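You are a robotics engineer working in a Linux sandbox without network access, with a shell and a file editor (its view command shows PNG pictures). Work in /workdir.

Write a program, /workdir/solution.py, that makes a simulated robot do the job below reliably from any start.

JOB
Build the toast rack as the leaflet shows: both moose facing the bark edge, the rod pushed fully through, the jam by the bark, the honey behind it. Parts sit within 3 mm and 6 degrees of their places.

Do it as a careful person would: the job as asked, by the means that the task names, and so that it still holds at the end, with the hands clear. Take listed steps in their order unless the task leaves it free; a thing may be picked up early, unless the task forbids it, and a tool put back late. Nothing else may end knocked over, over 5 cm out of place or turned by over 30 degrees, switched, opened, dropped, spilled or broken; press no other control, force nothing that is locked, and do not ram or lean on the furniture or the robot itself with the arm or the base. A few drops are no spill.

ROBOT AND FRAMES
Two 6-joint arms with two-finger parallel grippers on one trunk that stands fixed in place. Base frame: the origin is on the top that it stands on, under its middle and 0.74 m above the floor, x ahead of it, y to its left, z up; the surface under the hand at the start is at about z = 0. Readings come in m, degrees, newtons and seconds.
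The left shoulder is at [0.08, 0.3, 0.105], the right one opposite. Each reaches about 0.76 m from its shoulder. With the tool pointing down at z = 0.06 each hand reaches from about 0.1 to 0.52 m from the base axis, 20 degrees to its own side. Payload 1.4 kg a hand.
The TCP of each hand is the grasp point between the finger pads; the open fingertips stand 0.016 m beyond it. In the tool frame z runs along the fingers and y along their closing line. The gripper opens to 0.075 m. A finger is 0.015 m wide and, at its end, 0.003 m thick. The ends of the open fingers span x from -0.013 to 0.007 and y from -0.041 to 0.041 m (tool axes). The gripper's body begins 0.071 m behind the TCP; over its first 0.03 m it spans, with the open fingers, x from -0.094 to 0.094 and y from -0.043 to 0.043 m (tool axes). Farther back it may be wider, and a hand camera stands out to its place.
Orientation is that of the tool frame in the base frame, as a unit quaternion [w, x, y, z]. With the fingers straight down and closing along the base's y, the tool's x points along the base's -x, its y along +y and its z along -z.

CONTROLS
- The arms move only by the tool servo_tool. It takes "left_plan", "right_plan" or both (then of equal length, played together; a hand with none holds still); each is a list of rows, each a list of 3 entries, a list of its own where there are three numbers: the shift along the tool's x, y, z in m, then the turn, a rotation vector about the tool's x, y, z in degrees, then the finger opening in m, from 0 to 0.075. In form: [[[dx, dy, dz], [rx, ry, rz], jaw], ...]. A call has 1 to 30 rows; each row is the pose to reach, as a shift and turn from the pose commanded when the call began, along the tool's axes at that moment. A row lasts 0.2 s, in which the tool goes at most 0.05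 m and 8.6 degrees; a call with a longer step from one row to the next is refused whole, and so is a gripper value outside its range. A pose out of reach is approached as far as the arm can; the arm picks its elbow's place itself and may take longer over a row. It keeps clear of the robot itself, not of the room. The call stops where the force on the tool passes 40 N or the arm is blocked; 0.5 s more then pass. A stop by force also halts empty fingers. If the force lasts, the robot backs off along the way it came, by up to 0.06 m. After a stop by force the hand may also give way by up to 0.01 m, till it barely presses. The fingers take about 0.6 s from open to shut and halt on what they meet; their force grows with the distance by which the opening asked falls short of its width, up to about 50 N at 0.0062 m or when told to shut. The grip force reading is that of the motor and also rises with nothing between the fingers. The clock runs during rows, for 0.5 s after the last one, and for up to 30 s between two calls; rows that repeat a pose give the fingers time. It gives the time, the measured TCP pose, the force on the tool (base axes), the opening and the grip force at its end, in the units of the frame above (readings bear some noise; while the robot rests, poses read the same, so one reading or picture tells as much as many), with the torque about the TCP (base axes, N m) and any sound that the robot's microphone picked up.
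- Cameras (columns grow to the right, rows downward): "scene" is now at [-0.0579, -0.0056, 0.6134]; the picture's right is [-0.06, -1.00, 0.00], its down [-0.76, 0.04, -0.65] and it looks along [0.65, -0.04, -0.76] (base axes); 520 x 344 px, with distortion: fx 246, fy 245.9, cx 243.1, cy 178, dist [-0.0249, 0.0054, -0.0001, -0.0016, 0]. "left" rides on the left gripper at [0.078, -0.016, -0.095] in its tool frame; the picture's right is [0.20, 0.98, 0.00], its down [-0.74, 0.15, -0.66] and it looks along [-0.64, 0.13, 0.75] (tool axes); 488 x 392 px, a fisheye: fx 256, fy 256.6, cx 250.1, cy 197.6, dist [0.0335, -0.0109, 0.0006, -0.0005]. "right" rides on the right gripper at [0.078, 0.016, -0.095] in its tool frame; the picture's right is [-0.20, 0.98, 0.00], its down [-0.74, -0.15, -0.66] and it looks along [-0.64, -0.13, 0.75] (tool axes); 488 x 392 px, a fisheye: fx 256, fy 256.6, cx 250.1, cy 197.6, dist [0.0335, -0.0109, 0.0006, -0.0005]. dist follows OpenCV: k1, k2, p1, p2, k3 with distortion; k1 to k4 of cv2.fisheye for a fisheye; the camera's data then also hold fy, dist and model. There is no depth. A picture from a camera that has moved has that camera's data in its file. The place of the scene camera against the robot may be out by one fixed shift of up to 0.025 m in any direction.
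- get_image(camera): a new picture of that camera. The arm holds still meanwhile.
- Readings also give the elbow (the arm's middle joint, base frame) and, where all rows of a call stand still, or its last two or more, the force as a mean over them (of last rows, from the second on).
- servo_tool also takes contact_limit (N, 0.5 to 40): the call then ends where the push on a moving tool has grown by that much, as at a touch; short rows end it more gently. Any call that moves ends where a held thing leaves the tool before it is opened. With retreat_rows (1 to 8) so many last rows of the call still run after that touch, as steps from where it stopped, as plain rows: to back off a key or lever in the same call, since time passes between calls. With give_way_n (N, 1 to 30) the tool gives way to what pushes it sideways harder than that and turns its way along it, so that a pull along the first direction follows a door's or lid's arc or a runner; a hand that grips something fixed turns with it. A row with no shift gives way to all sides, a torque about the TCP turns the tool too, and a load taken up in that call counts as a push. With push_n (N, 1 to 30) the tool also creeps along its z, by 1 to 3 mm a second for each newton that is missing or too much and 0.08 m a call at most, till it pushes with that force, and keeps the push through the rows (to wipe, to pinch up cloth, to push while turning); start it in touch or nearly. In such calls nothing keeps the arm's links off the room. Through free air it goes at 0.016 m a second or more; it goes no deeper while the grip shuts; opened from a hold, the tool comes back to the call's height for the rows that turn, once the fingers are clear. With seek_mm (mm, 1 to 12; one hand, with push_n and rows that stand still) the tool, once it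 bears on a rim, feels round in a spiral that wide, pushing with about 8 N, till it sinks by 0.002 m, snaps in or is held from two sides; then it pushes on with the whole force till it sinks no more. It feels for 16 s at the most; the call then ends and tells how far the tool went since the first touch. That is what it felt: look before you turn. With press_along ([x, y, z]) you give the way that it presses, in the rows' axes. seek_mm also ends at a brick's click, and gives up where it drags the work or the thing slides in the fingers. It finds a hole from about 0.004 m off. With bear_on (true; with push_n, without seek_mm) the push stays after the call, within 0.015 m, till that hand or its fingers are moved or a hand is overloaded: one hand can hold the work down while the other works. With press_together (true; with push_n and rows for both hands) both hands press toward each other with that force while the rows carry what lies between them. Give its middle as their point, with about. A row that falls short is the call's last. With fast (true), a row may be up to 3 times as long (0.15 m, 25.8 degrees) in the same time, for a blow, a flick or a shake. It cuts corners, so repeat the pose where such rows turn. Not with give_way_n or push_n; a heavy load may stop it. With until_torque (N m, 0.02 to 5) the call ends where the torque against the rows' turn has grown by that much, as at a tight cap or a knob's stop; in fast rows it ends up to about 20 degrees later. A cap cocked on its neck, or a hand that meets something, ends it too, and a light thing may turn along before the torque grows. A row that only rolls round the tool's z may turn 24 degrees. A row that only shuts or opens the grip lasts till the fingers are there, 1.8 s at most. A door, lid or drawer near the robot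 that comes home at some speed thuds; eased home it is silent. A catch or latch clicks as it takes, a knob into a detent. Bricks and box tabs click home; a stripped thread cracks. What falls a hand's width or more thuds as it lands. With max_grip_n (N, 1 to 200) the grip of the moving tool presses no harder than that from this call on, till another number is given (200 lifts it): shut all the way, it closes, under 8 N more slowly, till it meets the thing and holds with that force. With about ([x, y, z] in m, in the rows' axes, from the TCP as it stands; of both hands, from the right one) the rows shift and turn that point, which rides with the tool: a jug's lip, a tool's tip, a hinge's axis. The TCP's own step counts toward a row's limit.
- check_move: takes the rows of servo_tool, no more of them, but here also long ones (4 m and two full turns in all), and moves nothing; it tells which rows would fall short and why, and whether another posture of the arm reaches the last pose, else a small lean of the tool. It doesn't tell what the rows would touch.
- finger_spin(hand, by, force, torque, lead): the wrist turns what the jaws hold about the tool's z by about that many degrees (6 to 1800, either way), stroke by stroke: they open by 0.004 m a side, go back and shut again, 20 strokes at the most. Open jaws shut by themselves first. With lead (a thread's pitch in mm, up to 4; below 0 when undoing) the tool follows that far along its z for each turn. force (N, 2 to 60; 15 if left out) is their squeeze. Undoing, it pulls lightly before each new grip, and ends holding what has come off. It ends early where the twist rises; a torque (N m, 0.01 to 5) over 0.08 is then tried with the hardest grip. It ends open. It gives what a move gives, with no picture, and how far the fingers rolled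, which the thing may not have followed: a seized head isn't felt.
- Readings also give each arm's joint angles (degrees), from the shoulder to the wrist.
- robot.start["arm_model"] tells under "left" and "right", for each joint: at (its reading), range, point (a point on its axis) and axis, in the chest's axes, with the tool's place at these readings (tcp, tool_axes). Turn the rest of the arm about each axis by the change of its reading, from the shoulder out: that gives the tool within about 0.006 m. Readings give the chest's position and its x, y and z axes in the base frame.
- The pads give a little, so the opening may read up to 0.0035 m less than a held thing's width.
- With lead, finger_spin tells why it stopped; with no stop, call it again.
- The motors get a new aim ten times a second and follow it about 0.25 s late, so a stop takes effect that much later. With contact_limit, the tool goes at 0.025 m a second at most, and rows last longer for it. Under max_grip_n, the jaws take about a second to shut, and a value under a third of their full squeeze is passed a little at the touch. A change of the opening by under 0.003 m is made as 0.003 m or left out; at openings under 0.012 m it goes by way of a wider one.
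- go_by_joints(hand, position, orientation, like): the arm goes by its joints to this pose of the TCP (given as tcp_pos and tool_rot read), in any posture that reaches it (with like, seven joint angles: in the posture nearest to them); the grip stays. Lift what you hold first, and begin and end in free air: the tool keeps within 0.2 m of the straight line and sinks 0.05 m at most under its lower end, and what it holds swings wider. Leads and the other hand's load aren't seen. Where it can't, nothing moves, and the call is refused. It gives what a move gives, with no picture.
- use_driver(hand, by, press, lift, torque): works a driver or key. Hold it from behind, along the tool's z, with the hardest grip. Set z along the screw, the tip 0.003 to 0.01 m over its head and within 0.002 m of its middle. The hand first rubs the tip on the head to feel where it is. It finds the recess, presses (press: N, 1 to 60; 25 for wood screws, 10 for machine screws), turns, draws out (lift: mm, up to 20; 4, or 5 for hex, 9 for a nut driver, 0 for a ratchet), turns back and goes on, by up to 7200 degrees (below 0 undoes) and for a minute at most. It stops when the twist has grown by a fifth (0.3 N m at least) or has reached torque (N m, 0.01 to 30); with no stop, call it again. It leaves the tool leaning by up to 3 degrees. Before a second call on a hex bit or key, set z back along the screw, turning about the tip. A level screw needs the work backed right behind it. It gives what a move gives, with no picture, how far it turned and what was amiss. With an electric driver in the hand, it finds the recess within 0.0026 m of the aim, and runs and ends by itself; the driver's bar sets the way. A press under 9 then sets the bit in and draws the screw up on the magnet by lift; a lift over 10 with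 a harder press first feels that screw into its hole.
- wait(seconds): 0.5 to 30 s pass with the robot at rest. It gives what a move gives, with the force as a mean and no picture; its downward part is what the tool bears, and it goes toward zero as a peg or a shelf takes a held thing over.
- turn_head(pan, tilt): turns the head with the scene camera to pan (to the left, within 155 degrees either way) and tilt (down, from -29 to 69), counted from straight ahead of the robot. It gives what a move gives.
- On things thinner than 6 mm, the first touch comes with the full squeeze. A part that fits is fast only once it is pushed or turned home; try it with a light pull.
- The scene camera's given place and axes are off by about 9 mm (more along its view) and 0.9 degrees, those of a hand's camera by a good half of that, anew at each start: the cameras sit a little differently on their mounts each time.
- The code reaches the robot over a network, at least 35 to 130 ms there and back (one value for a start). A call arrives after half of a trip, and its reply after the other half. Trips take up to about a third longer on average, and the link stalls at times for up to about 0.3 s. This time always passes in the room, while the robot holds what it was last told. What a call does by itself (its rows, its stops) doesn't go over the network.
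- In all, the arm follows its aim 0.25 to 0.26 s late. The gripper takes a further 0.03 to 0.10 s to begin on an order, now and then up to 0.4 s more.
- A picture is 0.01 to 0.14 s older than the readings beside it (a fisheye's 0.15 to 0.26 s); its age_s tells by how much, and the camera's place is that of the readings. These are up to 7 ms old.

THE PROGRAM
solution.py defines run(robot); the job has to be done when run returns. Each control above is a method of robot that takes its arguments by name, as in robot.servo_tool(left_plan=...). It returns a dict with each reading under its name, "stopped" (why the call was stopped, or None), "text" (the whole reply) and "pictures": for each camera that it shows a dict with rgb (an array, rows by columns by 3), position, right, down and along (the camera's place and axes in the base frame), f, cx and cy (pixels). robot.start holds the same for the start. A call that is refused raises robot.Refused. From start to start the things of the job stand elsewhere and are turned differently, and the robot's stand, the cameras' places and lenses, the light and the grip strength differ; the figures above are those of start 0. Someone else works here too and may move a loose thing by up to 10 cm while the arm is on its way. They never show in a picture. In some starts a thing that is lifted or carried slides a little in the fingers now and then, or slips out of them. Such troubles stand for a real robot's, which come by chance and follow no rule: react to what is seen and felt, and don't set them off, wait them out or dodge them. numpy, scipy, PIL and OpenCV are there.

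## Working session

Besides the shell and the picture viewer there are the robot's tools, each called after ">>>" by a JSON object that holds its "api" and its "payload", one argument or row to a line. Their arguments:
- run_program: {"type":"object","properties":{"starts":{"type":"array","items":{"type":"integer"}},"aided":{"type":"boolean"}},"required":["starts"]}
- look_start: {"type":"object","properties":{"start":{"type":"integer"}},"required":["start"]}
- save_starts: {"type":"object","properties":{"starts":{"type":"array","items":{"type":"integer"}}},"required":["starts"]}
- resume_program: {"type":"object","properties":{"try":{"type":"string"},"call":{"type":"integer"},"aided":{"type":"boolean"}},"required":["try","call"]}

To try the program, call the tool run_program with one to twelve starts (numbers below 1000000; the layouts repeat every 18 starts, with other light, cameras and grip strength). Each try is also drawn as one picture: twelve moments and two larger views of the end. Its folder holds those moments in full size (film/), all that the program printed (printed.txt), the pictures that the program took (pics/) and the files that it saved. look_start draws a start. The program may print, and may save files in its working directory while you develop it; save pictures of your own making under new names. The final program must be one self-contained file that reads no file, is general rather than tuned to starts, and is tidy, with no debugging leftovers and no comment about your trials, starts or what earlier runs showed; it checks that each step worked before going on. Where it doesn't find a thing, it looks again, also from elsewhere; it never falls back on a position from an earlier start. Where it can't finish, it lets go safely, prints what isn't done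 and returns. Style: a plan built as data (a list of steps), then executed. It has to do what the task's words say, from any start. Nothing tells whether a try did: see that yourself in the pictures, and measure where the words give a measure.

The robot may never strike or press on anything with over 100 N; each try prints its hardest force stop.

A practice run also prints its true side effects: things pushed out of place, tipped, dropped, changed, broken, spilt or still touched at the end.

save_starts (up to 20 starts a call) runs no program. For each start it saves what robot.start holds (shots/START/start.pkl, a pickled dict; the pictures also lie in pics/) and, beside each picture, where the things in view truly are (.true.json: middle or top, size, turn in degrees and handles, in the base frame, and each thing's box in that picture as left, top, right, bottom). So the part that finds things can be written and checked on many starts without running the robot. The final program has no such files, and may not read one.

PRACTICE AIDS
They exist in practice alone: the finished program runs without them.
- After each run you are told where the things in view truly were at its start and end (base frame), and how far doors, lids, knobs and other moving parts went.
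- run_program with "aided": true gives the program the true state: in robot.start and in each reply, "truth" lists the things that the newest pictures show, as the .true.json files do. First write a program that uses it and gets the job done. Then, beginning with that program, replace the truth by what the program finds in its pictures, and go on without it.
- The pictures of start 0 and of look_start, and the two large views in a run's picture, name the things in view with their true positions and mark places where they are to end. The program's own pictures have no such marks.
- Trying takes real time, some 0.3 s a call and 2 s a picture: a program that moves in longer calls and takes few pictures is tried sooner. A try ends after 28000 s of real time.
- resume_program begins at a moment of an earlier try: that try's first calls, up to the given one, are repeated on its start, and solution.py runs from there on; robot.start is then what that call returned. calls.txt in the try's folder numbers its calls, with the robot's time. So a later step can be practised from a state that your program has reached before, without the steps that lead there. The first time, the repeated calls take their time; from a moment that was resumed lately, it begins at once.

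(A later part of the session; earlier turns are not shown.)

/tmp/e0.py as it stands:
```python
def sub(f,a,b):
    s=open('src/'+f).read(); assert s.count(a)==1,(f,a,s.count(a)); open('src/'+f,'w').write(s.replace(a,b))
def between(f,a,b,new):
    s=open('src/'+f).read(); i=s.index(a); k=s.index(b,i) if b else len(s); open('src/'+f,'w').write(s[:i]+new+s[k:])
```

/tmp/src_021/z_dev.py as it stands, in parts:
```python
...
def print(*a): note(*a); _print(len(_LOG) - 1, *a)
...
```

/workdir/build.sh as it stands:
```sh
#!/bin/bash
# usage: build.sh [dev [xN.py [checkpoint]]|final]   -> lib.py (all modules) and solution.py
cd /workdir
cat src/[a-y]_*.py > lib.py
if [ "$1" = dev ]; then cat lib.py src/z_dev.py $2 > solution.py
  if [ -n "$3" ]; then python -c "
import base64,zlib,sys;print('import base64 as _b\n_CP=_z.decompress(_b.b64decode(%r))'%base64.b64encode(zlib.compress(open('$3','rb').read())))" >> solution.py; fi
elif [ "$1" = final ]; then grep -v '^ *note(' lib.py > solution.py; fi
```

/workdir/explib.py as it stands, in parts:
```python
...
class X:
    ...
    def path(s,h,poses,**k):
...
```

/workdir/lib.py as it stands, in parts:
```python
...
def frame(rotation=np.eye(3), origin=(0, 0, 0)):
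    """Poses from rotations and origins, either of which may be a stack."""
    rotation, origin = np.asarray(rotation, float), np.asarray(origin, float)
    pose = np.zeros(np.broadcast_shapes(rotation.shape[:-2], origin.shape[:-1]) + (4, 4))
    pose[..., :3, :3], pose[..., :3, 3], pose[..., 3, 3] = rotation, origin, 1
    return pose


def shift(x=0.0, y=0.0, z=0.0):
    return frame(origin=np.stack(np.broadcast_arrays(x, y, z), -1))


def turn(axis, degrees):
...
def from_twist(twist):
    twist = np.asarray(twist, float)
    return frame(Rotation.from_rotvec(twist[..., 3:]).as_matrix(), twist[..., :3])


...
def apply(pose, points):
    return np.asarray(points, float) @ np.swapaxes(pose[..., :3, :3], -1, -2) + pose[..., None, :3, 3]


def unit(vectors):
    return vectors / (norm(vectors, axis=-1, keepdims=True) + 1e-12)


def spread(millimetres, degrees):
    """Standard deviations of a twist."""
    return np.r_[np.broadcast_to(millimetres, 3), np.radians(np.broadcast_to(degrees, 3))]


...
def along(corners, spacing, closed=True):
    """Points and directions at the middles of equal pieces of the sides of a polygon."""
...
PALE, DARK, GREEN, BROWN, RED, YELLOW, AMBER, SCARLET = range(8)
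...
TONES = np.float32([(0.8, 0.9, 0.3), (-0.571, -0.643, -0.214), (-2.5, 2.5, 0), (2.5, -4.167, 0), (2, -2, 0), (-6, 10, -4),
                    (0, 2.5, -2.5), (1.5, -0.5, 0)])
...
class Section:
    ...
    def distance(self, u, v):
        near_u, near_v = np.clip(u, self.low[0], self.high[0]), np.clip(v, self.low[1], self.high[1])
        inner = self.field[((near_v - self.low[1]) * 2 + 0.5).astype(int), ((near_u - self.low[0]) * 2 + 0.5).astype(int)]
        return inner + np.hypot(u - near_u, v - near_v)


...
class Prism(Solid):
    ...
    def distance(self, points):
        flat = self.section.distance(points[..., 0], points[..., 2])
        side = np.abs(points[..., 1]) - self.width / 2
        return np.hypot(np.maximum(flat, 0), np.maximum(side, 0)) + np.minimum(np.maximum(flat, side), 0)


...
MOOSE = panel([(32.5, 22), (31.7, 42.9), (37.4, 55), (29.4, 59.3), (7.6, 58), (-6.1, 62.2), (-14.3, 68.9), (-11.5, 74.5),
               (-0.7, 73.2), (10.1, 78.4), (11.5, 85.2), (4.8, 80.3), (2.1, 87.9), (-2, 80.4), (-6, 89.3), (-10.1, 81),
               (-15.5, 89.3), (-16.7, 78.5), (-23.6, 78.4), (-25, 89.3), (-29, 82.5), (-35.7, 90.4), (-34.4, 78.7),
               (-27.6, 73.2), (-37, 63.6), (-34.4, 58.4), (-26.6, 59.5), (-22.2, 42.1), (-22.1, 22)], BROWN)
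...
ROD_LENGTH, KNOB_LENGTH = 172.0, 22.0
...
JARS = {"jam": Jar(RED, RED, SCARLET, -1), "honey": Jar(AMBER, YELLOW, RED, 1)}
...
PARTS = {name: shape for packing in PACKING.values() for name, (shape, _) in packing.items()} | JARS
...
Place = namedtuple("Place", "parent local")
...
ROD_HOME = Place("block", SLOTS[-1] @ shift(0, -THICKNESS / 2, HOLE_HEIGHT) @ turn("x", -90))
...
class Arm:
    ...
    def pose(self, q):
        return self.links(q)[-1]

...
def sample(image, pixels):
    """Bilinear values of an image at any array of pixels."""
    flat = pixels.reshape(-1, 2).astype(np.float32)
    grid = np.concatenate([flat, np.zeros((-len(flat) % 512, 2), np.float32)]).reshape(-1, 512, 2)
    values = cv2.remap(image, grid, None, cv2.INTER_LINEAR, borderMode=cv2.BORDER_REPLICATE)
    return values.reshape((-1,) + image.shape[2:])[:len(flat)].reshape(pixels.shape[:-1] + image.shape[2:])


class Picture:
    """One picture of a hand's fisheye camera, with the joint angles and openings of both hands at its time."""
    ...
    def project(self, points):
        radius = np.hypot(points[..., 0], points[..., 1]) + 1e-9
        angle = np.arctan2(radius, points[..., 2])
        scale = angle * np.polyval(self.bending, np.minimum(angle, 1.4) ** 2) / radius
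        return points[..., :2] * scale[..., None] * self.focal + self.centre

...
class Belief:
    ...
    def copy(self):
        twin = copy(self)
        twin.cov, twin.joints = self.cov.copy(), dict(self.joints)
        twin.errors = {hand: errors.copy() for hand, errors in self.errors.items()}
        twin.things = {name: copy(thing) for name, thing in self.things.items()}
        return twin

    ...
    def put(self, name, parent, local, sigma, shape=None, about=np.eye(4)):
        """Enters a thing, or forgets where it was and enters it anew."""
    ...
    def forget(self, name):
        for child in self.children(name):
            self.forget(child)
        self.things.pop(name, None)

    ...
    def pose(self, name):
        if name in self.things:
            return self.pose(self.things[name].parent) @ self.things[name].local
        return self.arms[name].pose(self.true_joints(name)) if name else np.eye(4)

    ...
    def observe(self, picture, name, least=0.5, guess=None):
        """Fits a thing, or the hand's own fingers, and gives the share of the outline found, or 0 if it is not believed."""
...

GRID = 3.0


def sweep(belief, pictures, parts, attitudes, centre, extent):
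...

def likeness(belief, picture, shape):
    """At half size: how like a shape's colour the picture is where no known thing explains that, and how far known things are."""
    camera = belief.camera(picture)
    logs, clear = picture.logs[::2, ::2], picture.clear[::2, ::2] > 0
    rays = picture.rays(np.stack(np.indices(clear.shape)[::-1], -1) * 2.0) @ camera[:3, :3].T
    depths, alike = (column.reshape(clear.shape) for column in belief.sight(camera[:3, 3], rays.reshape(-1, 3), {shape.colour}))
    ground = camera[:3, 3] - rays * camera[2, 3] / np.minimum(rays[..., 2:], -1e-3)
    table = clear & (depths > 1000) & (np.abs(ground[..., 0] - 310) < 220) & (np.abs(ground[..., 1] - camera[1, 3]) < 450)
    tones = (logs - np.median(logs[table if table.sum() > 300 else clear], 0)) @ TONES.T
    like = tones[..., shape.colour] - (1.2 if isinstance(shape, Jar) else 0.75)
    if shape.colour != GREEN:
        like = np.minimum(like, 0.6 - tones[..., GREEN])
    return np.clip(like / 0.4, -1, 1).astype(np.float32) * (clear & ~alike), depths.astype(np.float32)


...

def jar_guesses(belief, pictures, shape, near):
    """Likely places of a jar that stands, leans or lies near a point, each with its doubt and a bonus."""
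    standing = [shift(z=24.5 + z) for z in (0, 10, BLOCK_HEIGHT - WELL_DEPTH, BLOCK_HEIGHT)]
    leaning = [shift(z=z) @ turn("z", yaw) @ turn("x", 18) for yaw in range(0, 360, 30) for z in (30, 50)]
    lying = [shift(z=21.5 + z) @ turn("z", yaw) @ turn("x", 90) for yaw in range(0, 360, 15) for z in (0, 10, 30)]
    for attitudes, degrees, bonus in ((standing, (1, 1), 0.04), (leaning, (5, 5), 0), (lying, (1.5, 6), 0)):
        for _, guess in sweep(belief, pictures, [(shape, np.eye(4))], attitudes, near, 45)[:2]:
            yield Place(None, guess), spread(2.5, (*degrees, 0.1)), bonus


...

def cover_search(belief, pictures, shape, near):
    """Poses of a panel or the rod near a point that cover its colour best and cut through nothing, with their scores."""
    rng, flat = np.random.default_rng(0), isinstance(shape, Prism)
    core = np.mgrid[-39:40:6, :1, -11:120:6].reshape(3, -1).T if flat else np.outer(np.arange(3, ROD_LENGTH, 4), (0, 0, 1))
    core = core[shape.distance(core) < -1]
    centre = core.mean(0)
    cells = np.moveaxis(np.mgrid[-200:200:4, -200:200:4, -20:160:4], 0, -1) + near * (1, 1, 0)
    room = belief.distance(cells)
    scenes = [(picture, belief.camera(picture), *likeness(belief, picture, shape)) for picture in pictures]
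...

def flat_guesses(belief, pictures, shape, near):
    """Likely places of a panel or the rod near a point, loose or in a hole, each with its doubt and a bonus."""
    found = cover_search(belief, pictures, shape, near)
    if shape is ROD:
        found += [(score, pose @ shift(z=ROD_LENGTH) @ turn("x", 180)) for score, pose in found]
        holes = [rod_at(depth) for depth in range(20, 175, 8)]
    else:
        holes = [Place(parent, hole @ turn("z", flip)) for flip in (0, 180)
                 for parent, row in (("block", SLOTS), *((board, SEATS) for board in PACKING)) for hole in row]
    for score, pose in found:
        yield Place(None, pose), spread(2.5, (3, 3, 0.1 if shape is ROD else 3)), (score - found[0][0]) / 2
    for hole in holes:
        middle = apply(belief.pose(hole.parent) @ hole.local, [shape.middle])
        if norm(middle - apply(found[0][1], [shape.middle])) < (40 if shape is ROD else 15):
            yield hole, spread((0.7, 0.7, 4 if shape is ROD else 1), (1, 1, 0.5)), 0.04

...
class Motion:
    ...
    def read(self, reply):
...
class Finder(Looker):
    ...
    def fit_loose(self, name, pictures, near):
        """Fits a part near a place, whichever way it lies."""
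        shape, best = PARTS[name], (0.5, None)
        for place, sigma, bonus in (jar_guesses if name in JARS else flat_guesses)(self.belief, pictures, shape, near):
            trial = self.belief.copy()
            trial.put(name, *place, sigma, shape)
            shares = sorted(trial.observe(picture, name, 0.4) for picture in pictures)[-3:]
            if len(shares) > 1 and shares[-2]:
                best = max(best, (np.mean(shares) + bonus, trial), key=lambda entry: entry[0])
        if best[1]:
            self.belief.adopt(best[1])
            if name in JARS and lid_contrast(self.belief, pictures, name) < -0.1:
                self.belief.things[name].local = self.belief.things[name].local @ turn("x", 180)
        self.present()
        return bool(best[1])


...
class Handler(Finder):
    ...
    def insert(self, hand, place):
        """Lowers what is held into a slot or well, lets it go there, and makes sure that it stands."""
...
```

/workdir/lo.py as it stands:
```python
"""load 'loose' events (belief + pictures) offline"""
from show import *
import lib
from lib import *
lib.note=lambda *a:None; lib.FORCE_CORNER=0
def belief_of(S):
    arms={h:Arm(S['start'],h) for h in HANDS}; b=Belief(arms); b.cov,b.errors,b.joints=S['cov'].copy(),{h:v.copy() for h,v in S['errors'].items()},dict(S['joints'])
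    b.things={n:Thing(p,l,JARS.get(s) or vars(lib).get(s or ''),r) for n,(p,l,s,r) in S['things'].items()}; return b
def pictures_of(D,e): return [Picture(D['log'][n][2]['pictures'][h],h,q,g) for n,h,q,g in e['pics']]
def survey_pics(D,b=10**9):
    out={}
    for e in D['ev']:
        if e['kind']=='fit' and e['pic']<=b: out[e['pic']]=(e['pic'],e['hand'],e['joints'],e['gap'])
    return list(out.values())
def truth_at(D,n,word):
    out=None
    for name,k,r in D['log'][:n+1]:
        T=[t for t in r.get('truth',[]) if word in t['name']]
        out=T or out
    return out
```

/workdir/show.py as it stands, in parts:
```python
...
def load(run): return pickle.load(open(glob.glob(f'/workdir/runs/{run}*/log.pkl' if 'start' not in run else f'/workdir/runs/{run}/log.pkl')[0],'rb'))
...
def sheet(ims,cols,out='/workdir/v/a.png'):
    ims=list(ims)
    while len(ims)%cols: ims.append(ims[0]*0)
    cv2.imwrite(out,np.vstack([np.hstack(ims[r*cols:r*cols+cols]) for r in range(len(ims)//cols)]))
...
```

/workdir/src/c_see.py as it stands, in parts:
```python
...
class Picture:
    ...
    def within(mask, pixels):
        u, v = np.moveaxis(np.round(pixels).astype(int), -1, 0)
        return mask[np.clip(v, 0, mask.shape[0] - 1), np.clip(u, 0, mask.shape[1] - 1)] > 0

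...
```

View /workdir/v/a.png

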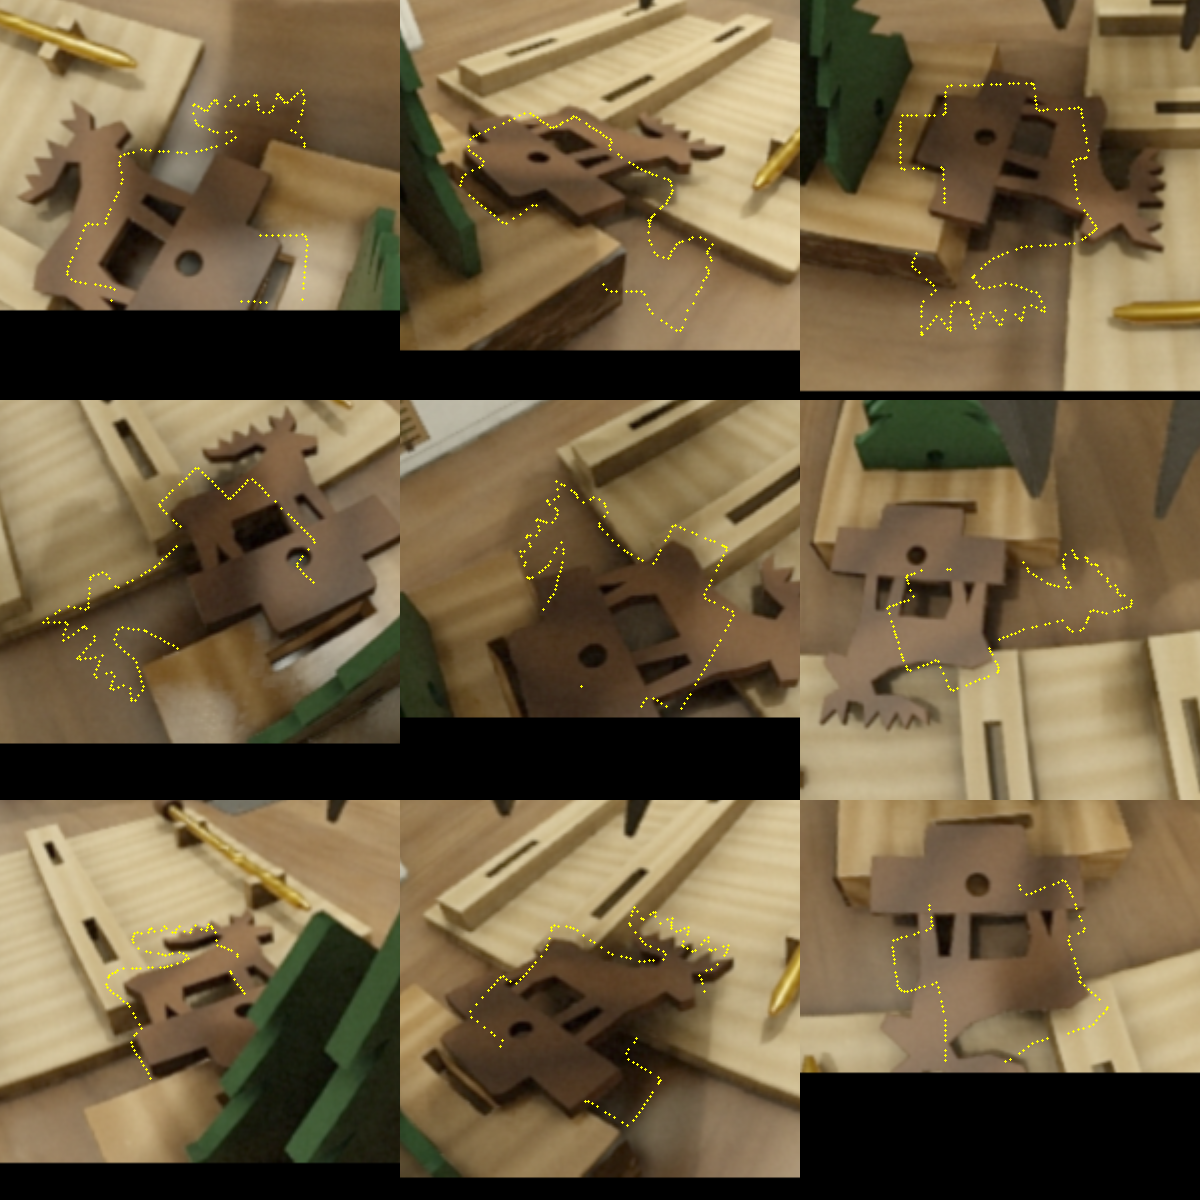

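```bash
cd /workdir; cat > t18.py <<'E'
"""benchmark cases of panel and rod searches"""
from lo import *
import os
out=[]
for run in sorted(os.listdir('runs')):
    if not os.path.exists(f'runs/{run}/log.pkl') or int(run[:3])<12: continue
    D=load(run); L=[e for e in D['ev'] if e['kind']=='loose' and e['name'] not in JARS]
    for k,e in enumerate(L):
        good=next((g for g in L[k:] if g['name']==e['name'] and g['ok']),None)
        if not good or len(e['pics'])<2 or 'start' not in e['state']: continue
        m=apply(good['pose'],[PARTS[e['name']].middle])[0]
        if norm((m-e['near'])[:2])>(90 if e['name']=='rod' else 60) or (run=='021_start55' and e['n']<690): continue
        out.append(dict(run=run,n=e['n'],name=e['name'],near=e['near'],state=e['state'],ok=e['ok'],truth=good['pose'],pics=[(D['log'][n][2]['pictures'][h],h,q,g) for n,h,q,g in e['pics']]))
pickle.dump(out,open('flats.pkl','wb')); print(len(out)); print([(c['run'][1:3]+'/'+c['run'][9:],c['n'],c['name'][-8:],c['ok']) for c in out])
E
python t18.py
cat > /tmp/e3.py <<'E'
from e0 import *
between('e_find.py','def cover_search(','def flat_guesses(','''def pose_score(belief, pictures, name):
    """A function that tells how well poses of a part cover its colour and follow its edges in the pictures."""
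    shape, flat = PARTS[name], isinstance(PARTS[name], Prism)
    core = core_of(shape)
    rim, ways = (np.insert(column, 1, 0, 1) for column in along(shape.polygon, 9.0)) if flat else (core, core * 0 + (0, 0, 1))
    scenes = [(picture, belief.camera(picture), *likeness(belief, picture, shape, but=[name])) for picture in pictures]

    def score(poses, blur):
        total = np.zeros(len(poses))
        for picture, camera, like, depths in scenes:
            seen = (inv(camera) @ poses).astype(np.float32)
            across = seen[:, None, :3, 1] if flat else unit(seen[:, None, :3, 3])
            outward = np.cross(np.float32(ways) @ seen[:, :3, :3].swapaxes(1, 2), across) * (3.5 if flat else 8)
            edge, middle = (apply(seen, points).astype(np.float32) for points in (rim, core))
            tone = np.where(picture.clear, cv2.GaussianBlur(picture.logs @ TONES[shape.colour], (0, 0), blur * 1.5), np.nan)
            inner, *outer = (sample(tone, picture.project(edge + outward * side)) for side in ((-1, 1) if flat else (0, -1, 1)))
            contrast = np.nan_to_num(np.clip(inner - np.max(outer, 0), -0.3, 0.8))
            cover = sample(cv2.GaussianBlur(np.maximum(like, 0.4 * like), (0, 0), blur), picture.project(middle) / 2)
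            shown = lambda points: sample(depths, picture.project(points) / 2) > norm(points, axis=-1) - 4
            facing = np.abs((unit(seen[:, :3, 3]) * seen[:, :3, 1 if flat else 2]).sum(1))
            weight = 0.85 * facing + 0.15 if flat else np.sqrt(np.maximum(1 - facing ** 2, 0))
            total += (WC * (cover * shown(middle)).mean(1) + WE * (contrast * shown(edge)).mean(1)) * weight / len(scenes)
        return total
    return score


def core_of(shape):
    """Points that fill the middle plane of a panel, or lie along the axis of a round part."""
    core = np.mgrid[-39:40:7, :1, -11:120:7].reshape(3, -1).T if isinstance(shape, Prism) else np.outer(np.arange(-21, 170, 5), (0, 0, 1))
    return core[shape.distance(core) < -1]


def climb(score, poses, shape, sigma, about):
    """Improves the best of many poses by ever smaller random steps about a point; gives the best that differ, with their scores."""
    rng, core = np.random.default_rng(0), core_of(shape)
    scores = np.concatenate([score(some, 2.5) for some in np.array_split(poses, len(poses) // 2000 + 1)])
    for step, count in zip(np.geomspace(1, 0.08, 18), np.linspace(60, 12, 18).astype(int)):
        twists = rng.normal(size=(count, 24, 6)) * sigma * step * (np.arange(24) > 0)[:, None]
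        trials = poses[np.argsort(-scores)[:count], None] @ about @ from_twist(twists.reshape(-1, 6)).reshape(count, 24, 4, 4) @ inv(about)
        scores = score(trials.reshape(-1, 4, 4), max(2.5 * step, 0.6)).reshape(count, -1)
        poses, scores = trials[np.arange(count), scores.argmax(1)], scores.max(1)
    found = []
    for k in np.argsort(-scores):
        if all(norm(apply(poses[k], core)[:, None] - apply(other, core), axis=-1).min(1).max() > 8 for _, other in found):
            found.append((scores[k], poses[k]))
    return found[:2]


def free_search(belief, pictures, name, near):
    """Poses of a panel or the rod near a point that suit the pictures and cut through nothing: lying, upright or any way."""
    shape, rng, count = PARTS[name], np.random.default_rng(0), 9000
    cells = np.moveaxis(np.mgrid[-200:200:4, -200:200:4, -20:160:4], 0, -1) + near * (1, 1, 0)
    room, core, suits = belief.distance(cells), core_of(shape), pose_score(belief, pictures, name)
    centre, found = shift(*core.mean(0)), []

    def score(poses, blur):
        index = np.clip(np.round((apply(poses, core) - cells[0, 0, 0]) / 4).astype(int), 0, np.subtract(room.shape, 1))
        return suits(poses, blur) + np.clip((room[tuple(np.moveaxis(index, -1, 0))] + 1) / 6, -1, 0).mean(1)

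    for attitude, degrees, heights in ((turn("x", 90), 4, (3, 40)), (frame(belief.pose("block")[:3, :3]), 10, (30, 90)), (np.eye(4), 90, (10, 80))):
        places = near * (1, 1, 0) + rng.uniform((-45, -45, heights[0]), (45, 45, heights[1]), (count, 3))
        spins = turn("y", rng.uniform(0, 360, count)) @ turn("z", rng.choice((0, 180), count))
        poses = frame(origin=places) @ attitude @ from_twist(rng.normal(size=(count, 6)) * spread(0, degrees)) @ spins @ inv(centre)
        found += climb(score, poses, shape, spread(7, 12), centre)
    return sorted(found, key=lambda entry: -entry[0])[:4]


''')
sub('e_find.py','''def flat_guesses(belief, pictures, shape, near):''','''def flat_guesses(belief, pictures, name, near):''')
sub('e_find.py','''    found = cover_search(belief, pictures, shape, near)
''','''    shape, found = PARTS[name], free_search(belief, pictures, name, near)
''')
sub('e_find.py','''def jar_guesses(belief, pictures, shape, near):''','''def jar_guesses(belief, pictures, name, near):''')
sub('e_find.py','''[(shape, np.eye(4))], attitudes, near, 45)''','''[(JARS[name], np.eye(4))], attitudes, near, 45)''')
sub('e_find.py','''def likeness(belief, picture, shape):''','''def likeness(belief, picture, shape, but=()):''')
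sub('e_find.py','''rays.reshape(-1, 3), {shape.colour}))''','''rays.reshape(-1, 3), {shape.colour}, but))''')
sub('e_find.py','GRID = 3.0\n','GRID = 3.0\nWC, WE = 0.4, 1.0\n')
sub('g_look.py','(self.belief, pictures, shape, near):','(self.belief, pictures, name, near):')
E
cp lib.py /tmp/lib_old.py; PYTHONPATH=/tmp python /tmp/e3.py; ./build.sh
cat > t19.py <<'E'
from lo import *
import time
C=pickle.load(open('flats.pkl','rb'))
if sys.argv[1]=='old':
    sys.path.insert(0,'/tmp'); import lib_old; G=lambda b,p,n,x:[(Place(*a),s,bo) for a,s,bo in lib_old.flat_guesses(b,p,lib_old.PARTS[n],x)]
else: lib.WC,lib.WE=map(float,sys.argv[1:3]); G=flat_guesses
print(np.sign(np.sum(np.cross(*[np.insert(c,1,0,1) for c in along(MOOSE.polygon,9.)][1:],(0,1,0))[0])),MOOSE.distance(np.insert(along(MOOSE.polygon,9.)[0],1,0,1)+3*np.cross(np.insert(along(MOOSE.polygon,9.)[1],1,0,1),(0,1,0))).mean())
R=[];t0=time.process_time()
for c in C:
    b=belief_of(c['state']); pics=[Picture(*a) for a in c['pics']]; name=c['name']; best=(0,None,[0,0]); core=core_of(PARTS[name])
    err=lambda p:norm(apply(p,core)[:,None]-apply(c['truth'],core),axis=-1).min(1).max()
    for place,sigma,bonus in G(b,pics,name,c['near']):
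        t=b.copy(); t.put(name,*place,sigma,PARTS[name]); sh=sorted(t.observe(p,name,.4) for p in pics)
        best=max(best,(np.mean(sh)+bonus,t.pose(name),sh),key=lambda e:e[0])
    R.append('-' if best[1] is None else f"{'' if err(best[1])<8 else 'X'}{best[2][-1]*100:.0f}/{best[2][-2]*100:.0f}")
print(sys.argv[1:],' '.join(R),round((time.process_time()-t0)/len(C),1))
E
python t19.py 0.4 1
```

```text
21
[('16/28', 125, 'st moose', False), ('16/28', 218, 'mall fir', True), ('16/28', 288, 'mall fir', True), ('16/29', 214, 'dium fir', True), ('16/29', 242, 'dium fir', True), ('16/29', 308, 'tall fir', True), ('16/30', 229, 'dium fir', True), ('16/31', 141, 'mall fir', True), ('16/31', 226, 'mall fir', True), ('16/31', 569, 'nd moose', False), ('16/31', 656, 'rod', True), ('17/33', 317, 'tall fir', True), ('17/33', 380, 'tall fir', True), ('21/45', 138, 'mall fir', True), ('21/45', 211, 'mall fir', True), ('21/45', 290, 'mall fir', True), ('21/55', 836, 'st moose', False), ('21/55', 960, 'st moose', False), ('21/55', 1003, 'st moose', False), ('21/55', 1169, 'st moose', False), ('21/55', 1411, 'st moose', True)]
1.0 -2.6055903755701504
['0.4', '1'] - - X49/0 83/80 - 89/88 X51/0 X49/0 X41/0 - 84/72 - X57/0 - X0/0 X0/0 75/74 - - - X52/0 5.2
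```

```bash
cd /workdir; PYTHONPATH=/tmp python - <<'E'
from e0 import *
sub('e_find.py','np.cross(np.float32(ways) @ seen[:, :3, :3].swapaxes(1, 2), across)','np.cross(across, np.float32(ways) @ seen[:, :3, :3].swapaxes(1, 2))')
E
./build.sh; sed -i '/^print(np.sign/d' t19.py; export OMP_NUM_THREADS=1 OPENBLAS_NUM_THREADS=1; (python t19.py 0.4 1; python t19.py 1 1) & (python t19.py 0.15 1; python t19.py 1 0); wait
```

```text
['0.15', '1'] 70/60 83/79 84/82 85/84 90/83 89/86 94/89 90/78 X0/0 76/72 85/74 94/90 96/89 96/82 92/82 97/85 75/74 - 71/67 80/63 70/63 4.5
['0.4', '1'] 69/60 82/79 85/83 84/83 90/85 89/87 X93/88 92/73 96/86 75/72 84/72 94/90 95/88 95/83 87/86 98/86 X44/0 X57/40 73/68 79/64 X59/45 4.5
['1', '0'] X43/0 83/80 85/83 X85/84 90/84 89/88 X92/89 86/74 X81/0 - 84/71 94/91 95/89 X65/0 91/84 96/85 - X43/0 - - 74/64 4.6
['1', '1'] 71/61 84/79 86/82 86/82 90/85 88/88 X92/89 90/85 97/81 76/72 84/74 94/91 95/92 95/84 91/84 97/84 X47/41 66/43 72/69 77/65 X46/43 4.6
```

```bash
cd /workdir; sed -i 's/np.random.default_rng(0), 9000/np.random.default_rng(0), 16000/' src/e_find.py; ./build.sh; export OMP_NUM_THREADS=1 OPENBLAS_NUM_THREADS=1; (python t19.py 0.3 1) & (python t19.py 0.15 1); wait
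```

```text
['0.3', '1'] 71/62 83/79 85/83 82/82 90/85 90/88 X91/87 90/74 X82/0 76/72 87/73 93/91 97/91 93/80 91/85 96/84 66/64 - 72/69 79/61 50/46 5.5
['0.15', '1'] 69/61 82/78 84/83 83/82 X89/86 91/88 X92/85 90/71 X0/0 75/72 86/73 94/91 98/88 94/80 89/85 98/84 74/74 - 75/66 78/66 49/44 5.5
```

```bash
cd /workdir; PYTHONPATH=/tmp python - <<'E'
from e0 import *
sub('e_find.py','GRID = 3.0\nWC, WE = 0.4, 1.0\n','GRID = 3.0\n')
sub('e_find.py','(WC * (cover * shown(middle)).mean(1) + WE * (contrast * shown(edge)).mean(1))','((cover * shown(middle)).mean(1) / 4 + (contrast * shown(edge)).mean(1))')
sub('e_find.py','def pose_score(','''def point_shortfall(belief, picture):
    """How far the brass of the rod ends short of where its point is believed to be, and how clearly it ends."""
    rod = inv(belief.camera(picture)) @ belief.pose("rod") @ shift(z=ROD_LENGTH)
    steps, across = np.arange(-9, 12, 0.25), unit(np.cross(rod[:3, 2], rod[:3, 3]))
    pixels = picture.project(apply(rod, np.outer(steps, (0, 0, 1))) + across * np.arange(-2, 2.1, 0.5)[:, None, None])
    tone = picture.tone(np.full(len(steps), AMBER), pixels).max(0)
    brass, ground = np.percentile(tone[steps < 0], 85), np.median(tone[steps > 4])
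    return -steps[np.cumsum(tone - (brass + ground) / 2).argmax()], (brass - ground) * picture.within(picture.clear, pixels).all()


def pose_score(''')
E
./build.sh; cat > t20.py <<'E'
from lo import *
import glob
ims=[]
for d in sorted(glob.glob('runs/021_*')):
    f=glob.glob(d+'/cp_step13_*.pkl')
    if not f: continue
    D=load(d[5:]); b=belief_of(pickle.load(open(f[0],'rb'))); n0=min(int(x.split('_')[-1][:-4]) for x in glob.glob(d+'/cp_step10_*.pkl')); out=[]
    b.things['rod'].local=b.things['rod'].local@shift(z=-(inv(ROD_HOME.local)@b.things['rod'].local)[2,3])
    b.forget('jam'); b.forget('honey'); n1=[e['n'] for e in D['ev'] if e['kind']=='note' and e['text'].startswith('placed jam')][-1]
    for n,h,q,g in survey_pics(D):
        if n<=n0: continue
        p=Picture(D['log'][n][2]['pictures'][h],h,q,g); cam=b.camera(p); rod=inv(cam)@b.pose('rod')@shift(z=ROD_LENGTH); dist=norm(rod[:3,3]); ang=np.degrees(np.arccos(-rod[:3,2]@unit(rod[:3,3])))
        if dist>300 or not 35<ang<80 or not b.observe(p,'block',.6): continue
        s,c=point_shortfall(b,p)
        if c>0: out.append(f"{s:.1f}({c:.1f},{ang:.0f},{dist:.0f}{'j' if n>n1 else ''})")
        if c>0 and d[-2:] in('54','44','50') and len(ims)<24:
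            m=p.project((inv(b.camera(p))@b.pose('rod')@shift(z=ROD_LENGTH))[:3,3]); im=cv2.warpAffine((255*(p.rgb[...,::-1]/255)**.7).astype(np.uint8),np.array([[5,0,100-5*m[0]],[0,5,100-5*m[1]]]),(200,200),flags=cv2.INTER_CUBIC); cv2.circle(im,(100,100),2,(0,0,255),-1); cv2.putText(im,f'{d[-2:]} {s:.1f} {c:.1f}',(3,15),0,.5,(255,255,0),1); ims.append(im)
    print(d[-2:],' '.join(out[:9]))
sheet(ims,8)
E
python t20.py
```

```text
44 -1.0(1.7,64,196j)
46 
48 
49 -1.2(1.5,45,213) -3.8(1.4,38,192) -3.0(1.7,69,227) -1.2(1.5,68,194) -7.2(0.8,36,225) -1.0(1.0,48,255) -3.8(2.1,68,248) -2.8(1.9,72,200) -4.5(1.1,49,238)
50 
51 
52 -4.8(1.6,61,275j)
53 -2.8(1.7,46,200) 0.8(1.3,69,185j)
54 
55 
```

View /workdir/v/a.png

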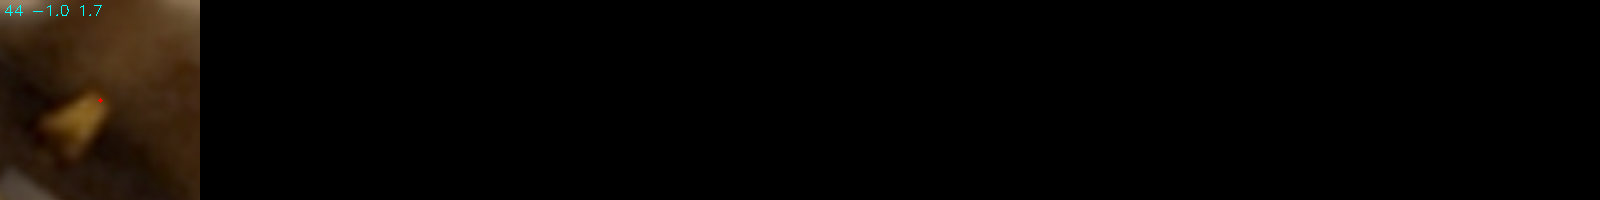

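```bash
cd /workdir; python - <<'E'
s=open('t20.py').read()
s=s.replace("s,c=point_shortfall(b,p)","""R=[]
        for mix in (T0[AMBER],T0[PALE],T0[PALE]+T0[AMBER]/2): TONES[AMBER]=mix; R.append(point_shortfall(b,p))
        TONES[:]=T0; s,c=R[1]""").replace("ims=[]","ims=[]; T0=TONES.copy()").replace("{s:.1f}({c:.1f},","{R[0][0]:.1f}|{R[1][0]:.1f}|{R[2][0]:.1f}({c:.1f},").replace("and d[-2:] in('54','44','50')","").replace("if c>0","if R[0][1]>0").replace("runs/021_*","runs/02[01]_*")
open('t20.py','w').write(s)
E
python t20.py
```

```text
38 3.5|9.0|9.0(-0.3,43,294)
39 -1.5|9.0|1.0(0.2,75,197j)
40 
41 
42 
43 
44 -1.0|0.8|0.5(1.1,64,196j)
46 
48 
49 -1.2|-4.2|-4.5(0.5,45,213) -3.8|-5.0|-5.0(1.8,38,192) -3.0|-0.2|-0.5(0.5,69,227) -1.2|-0.8|-0.8(0.8,68,194) -7.2|-5.0|-5.5(0.0,36,225) -1.0|-11.8|-4.0(0.1,48,255) -3.8|9.0|9.0(-0.4,68,248) -2.8|9.0|-0.2(0.1,72,200) -4.5|-1.5|-2.0(1.2,49,238)
50 
51 
52 -4.8|9.0|9.0(-1.6,61,275j)
53 -2.8|-0.0|-0.2(0.7,46,200) 0.8|-0.0|-0.0(1.3,69,185j)
54 
55 
```

View /workdir/v/a.png

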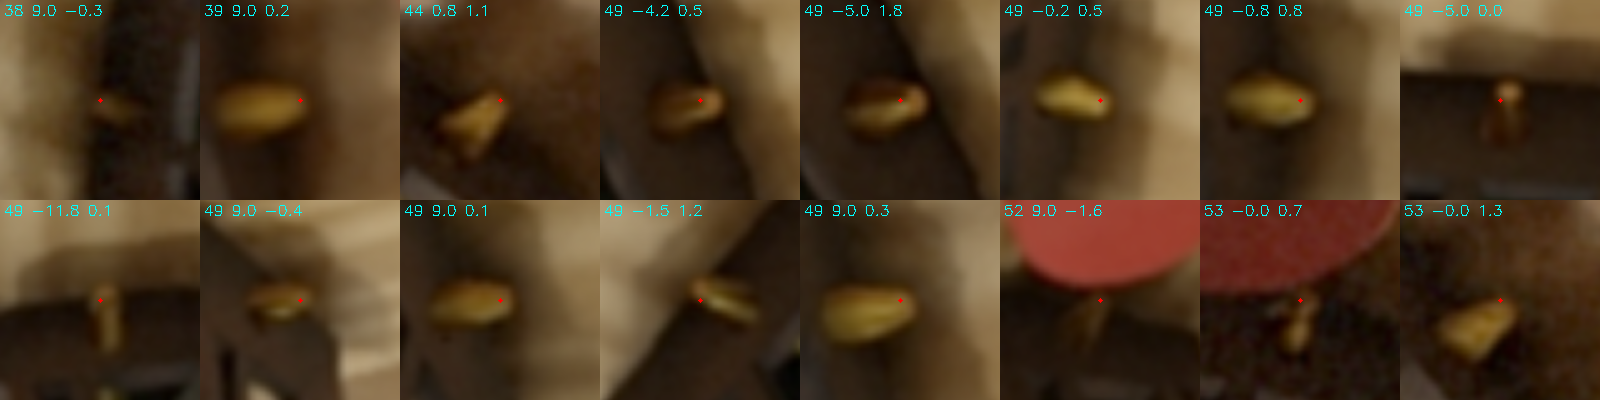

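```bash
cd /workdir; PYTHONPATH=/tmp python - <<'E'
from e0 import *
between('e_find.py','def point_shortfall(','def pose_score(','')
from show import *
import glob,re
for d in sorted(glob.glob('runs/02[01]_*')):
    D=load(d[5:]); o=[]
    for e in D['ev']:
        if e['kind']=='note' and e['text'].startswith('push '): o.append('| '+e['text'][5:]+(' S' if D['log'][e['n']][2]['stopped'] else ''))
        if e['kind']=='note' and e['text'].startswith('pushed'): o.append(re.findall(r'-?\d+\.\d*',e['text'])[2]+('' if 'rod' in e['text'] else '?'))
    print(d[-2:],' '.join(o))
E
```

```text
Traceback (most recent call last):
  File "<stdin>", line 3, in <module>
  File "/workdir/show.py", line 2, in <module>
    import sys,pickle,numpy as np,cv2,glob
ModuleNotFoundError: No module named 'cv2'
```

```bash
cd /workdir; grep -c point_shortfall src/e_find.py; python - <<'E'
from show import *
import glob,re
for d in sorted(glob.glob('runs/02[01]_*')):
    D=load(d[5:]); o=[]
    for e in D['ev']:
        if e['kind']=='note' and e['text'].startswith('push '): o.append('| '+e['text'][5:]+(' S' if D['log'][e['n']][2]['stopped'] else ''))
        if e['kind']=='note' and e['text'].startswith('pushed'): o.append(re.findall(r'-?\d+\.\d*',e['text'])[2]+('' if 'rod' in e['text'] else '?'))
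    print(d[-2:],' '.join(o))
E
```

```text
0
38 | 0.0 [-1.2 -0.8  0.8] -5. -4.4 | 3.76 [ 0.8 -0.1  4. ] -0.8 -0.4
39 | 0.0 [-0.2  1.6 -0.2] -5.5 -4.8 | 4.24 [0.7 1.6 4. ] -0.4 0.1
40 | 0.0 [ 0.2  1.2 -0.8] -4.9 -4.3 | 3.65 [0.6 1.6 3.4] -0.4 -0.1
41 | 0.0 [0.7 0.  0.3] 0.? -0.? | 1.33 [ 0.7 -0.3  2.1] -0.? 0.?
42 | 0.0 [ 1.4  2.  -0.4] -6. -5.6 | 4.97 [ 0.6 -0.1  3.5] -0.9 -0.6
43 | 0.0 [0.3 1.3 0.1] -5.7 -5.3 | 4.66 [ 0.6 -0.4  4.3] -0.8 -0.3
44 | 0.0 [ 0.4 -0.6 -0.2] -3.8 -3.4 | 2.78 [ 0.2 -1.6  3. ] -0.2 -0.1
45 
46 | 0.0 [ 0.7 -0.1  0.1] -1. -1.3
47 
48 | 0.0 [ 2.5 -0.1 -2.3] -5.4 -5. | 4.45 [1.5 2.3 2.2] -0.5 0.1
49 | 0.0 [ 2.1 -0.8 -1.1] -0.? -3.4 | 2.79 [ 0.9 -2.3  3.2] -0.6 0.2
50 | 0.0 [ 0.9 -1.6 -2.8] 0.? -2.4 | 1.83 [ 1.4 -1.4 -0.4] -3.1 -2.5 | 3.7 [ 1.5 -0.2  1.7] -1.2 -1.2
51 | 0.0 [ 0.3  1.3 -1.6] -6.2 -5.5 | 4.9 [0.6 1.1 3.5] -0.3 0.
52 | 0.0 [1.3 0.1 0.3] -4.7 -3.9 | 3.26 [0.6 0.1 3.5] 0.1 -0.1
53 | 0.0 [-0.3  0.9 -1.4] -4.7 -4.5 | 3.88 [0.5 1.  3. ] -5.4 -1.
54 | 0.0 [ 1.7  1.3 -2.5] 4. 4.
55 | 0.0 [ 0.1  1.  -0.6] -5.1 -4.9 | 4.25 [ 1.4 -0.3  4. ] -0.2 -0.2
```

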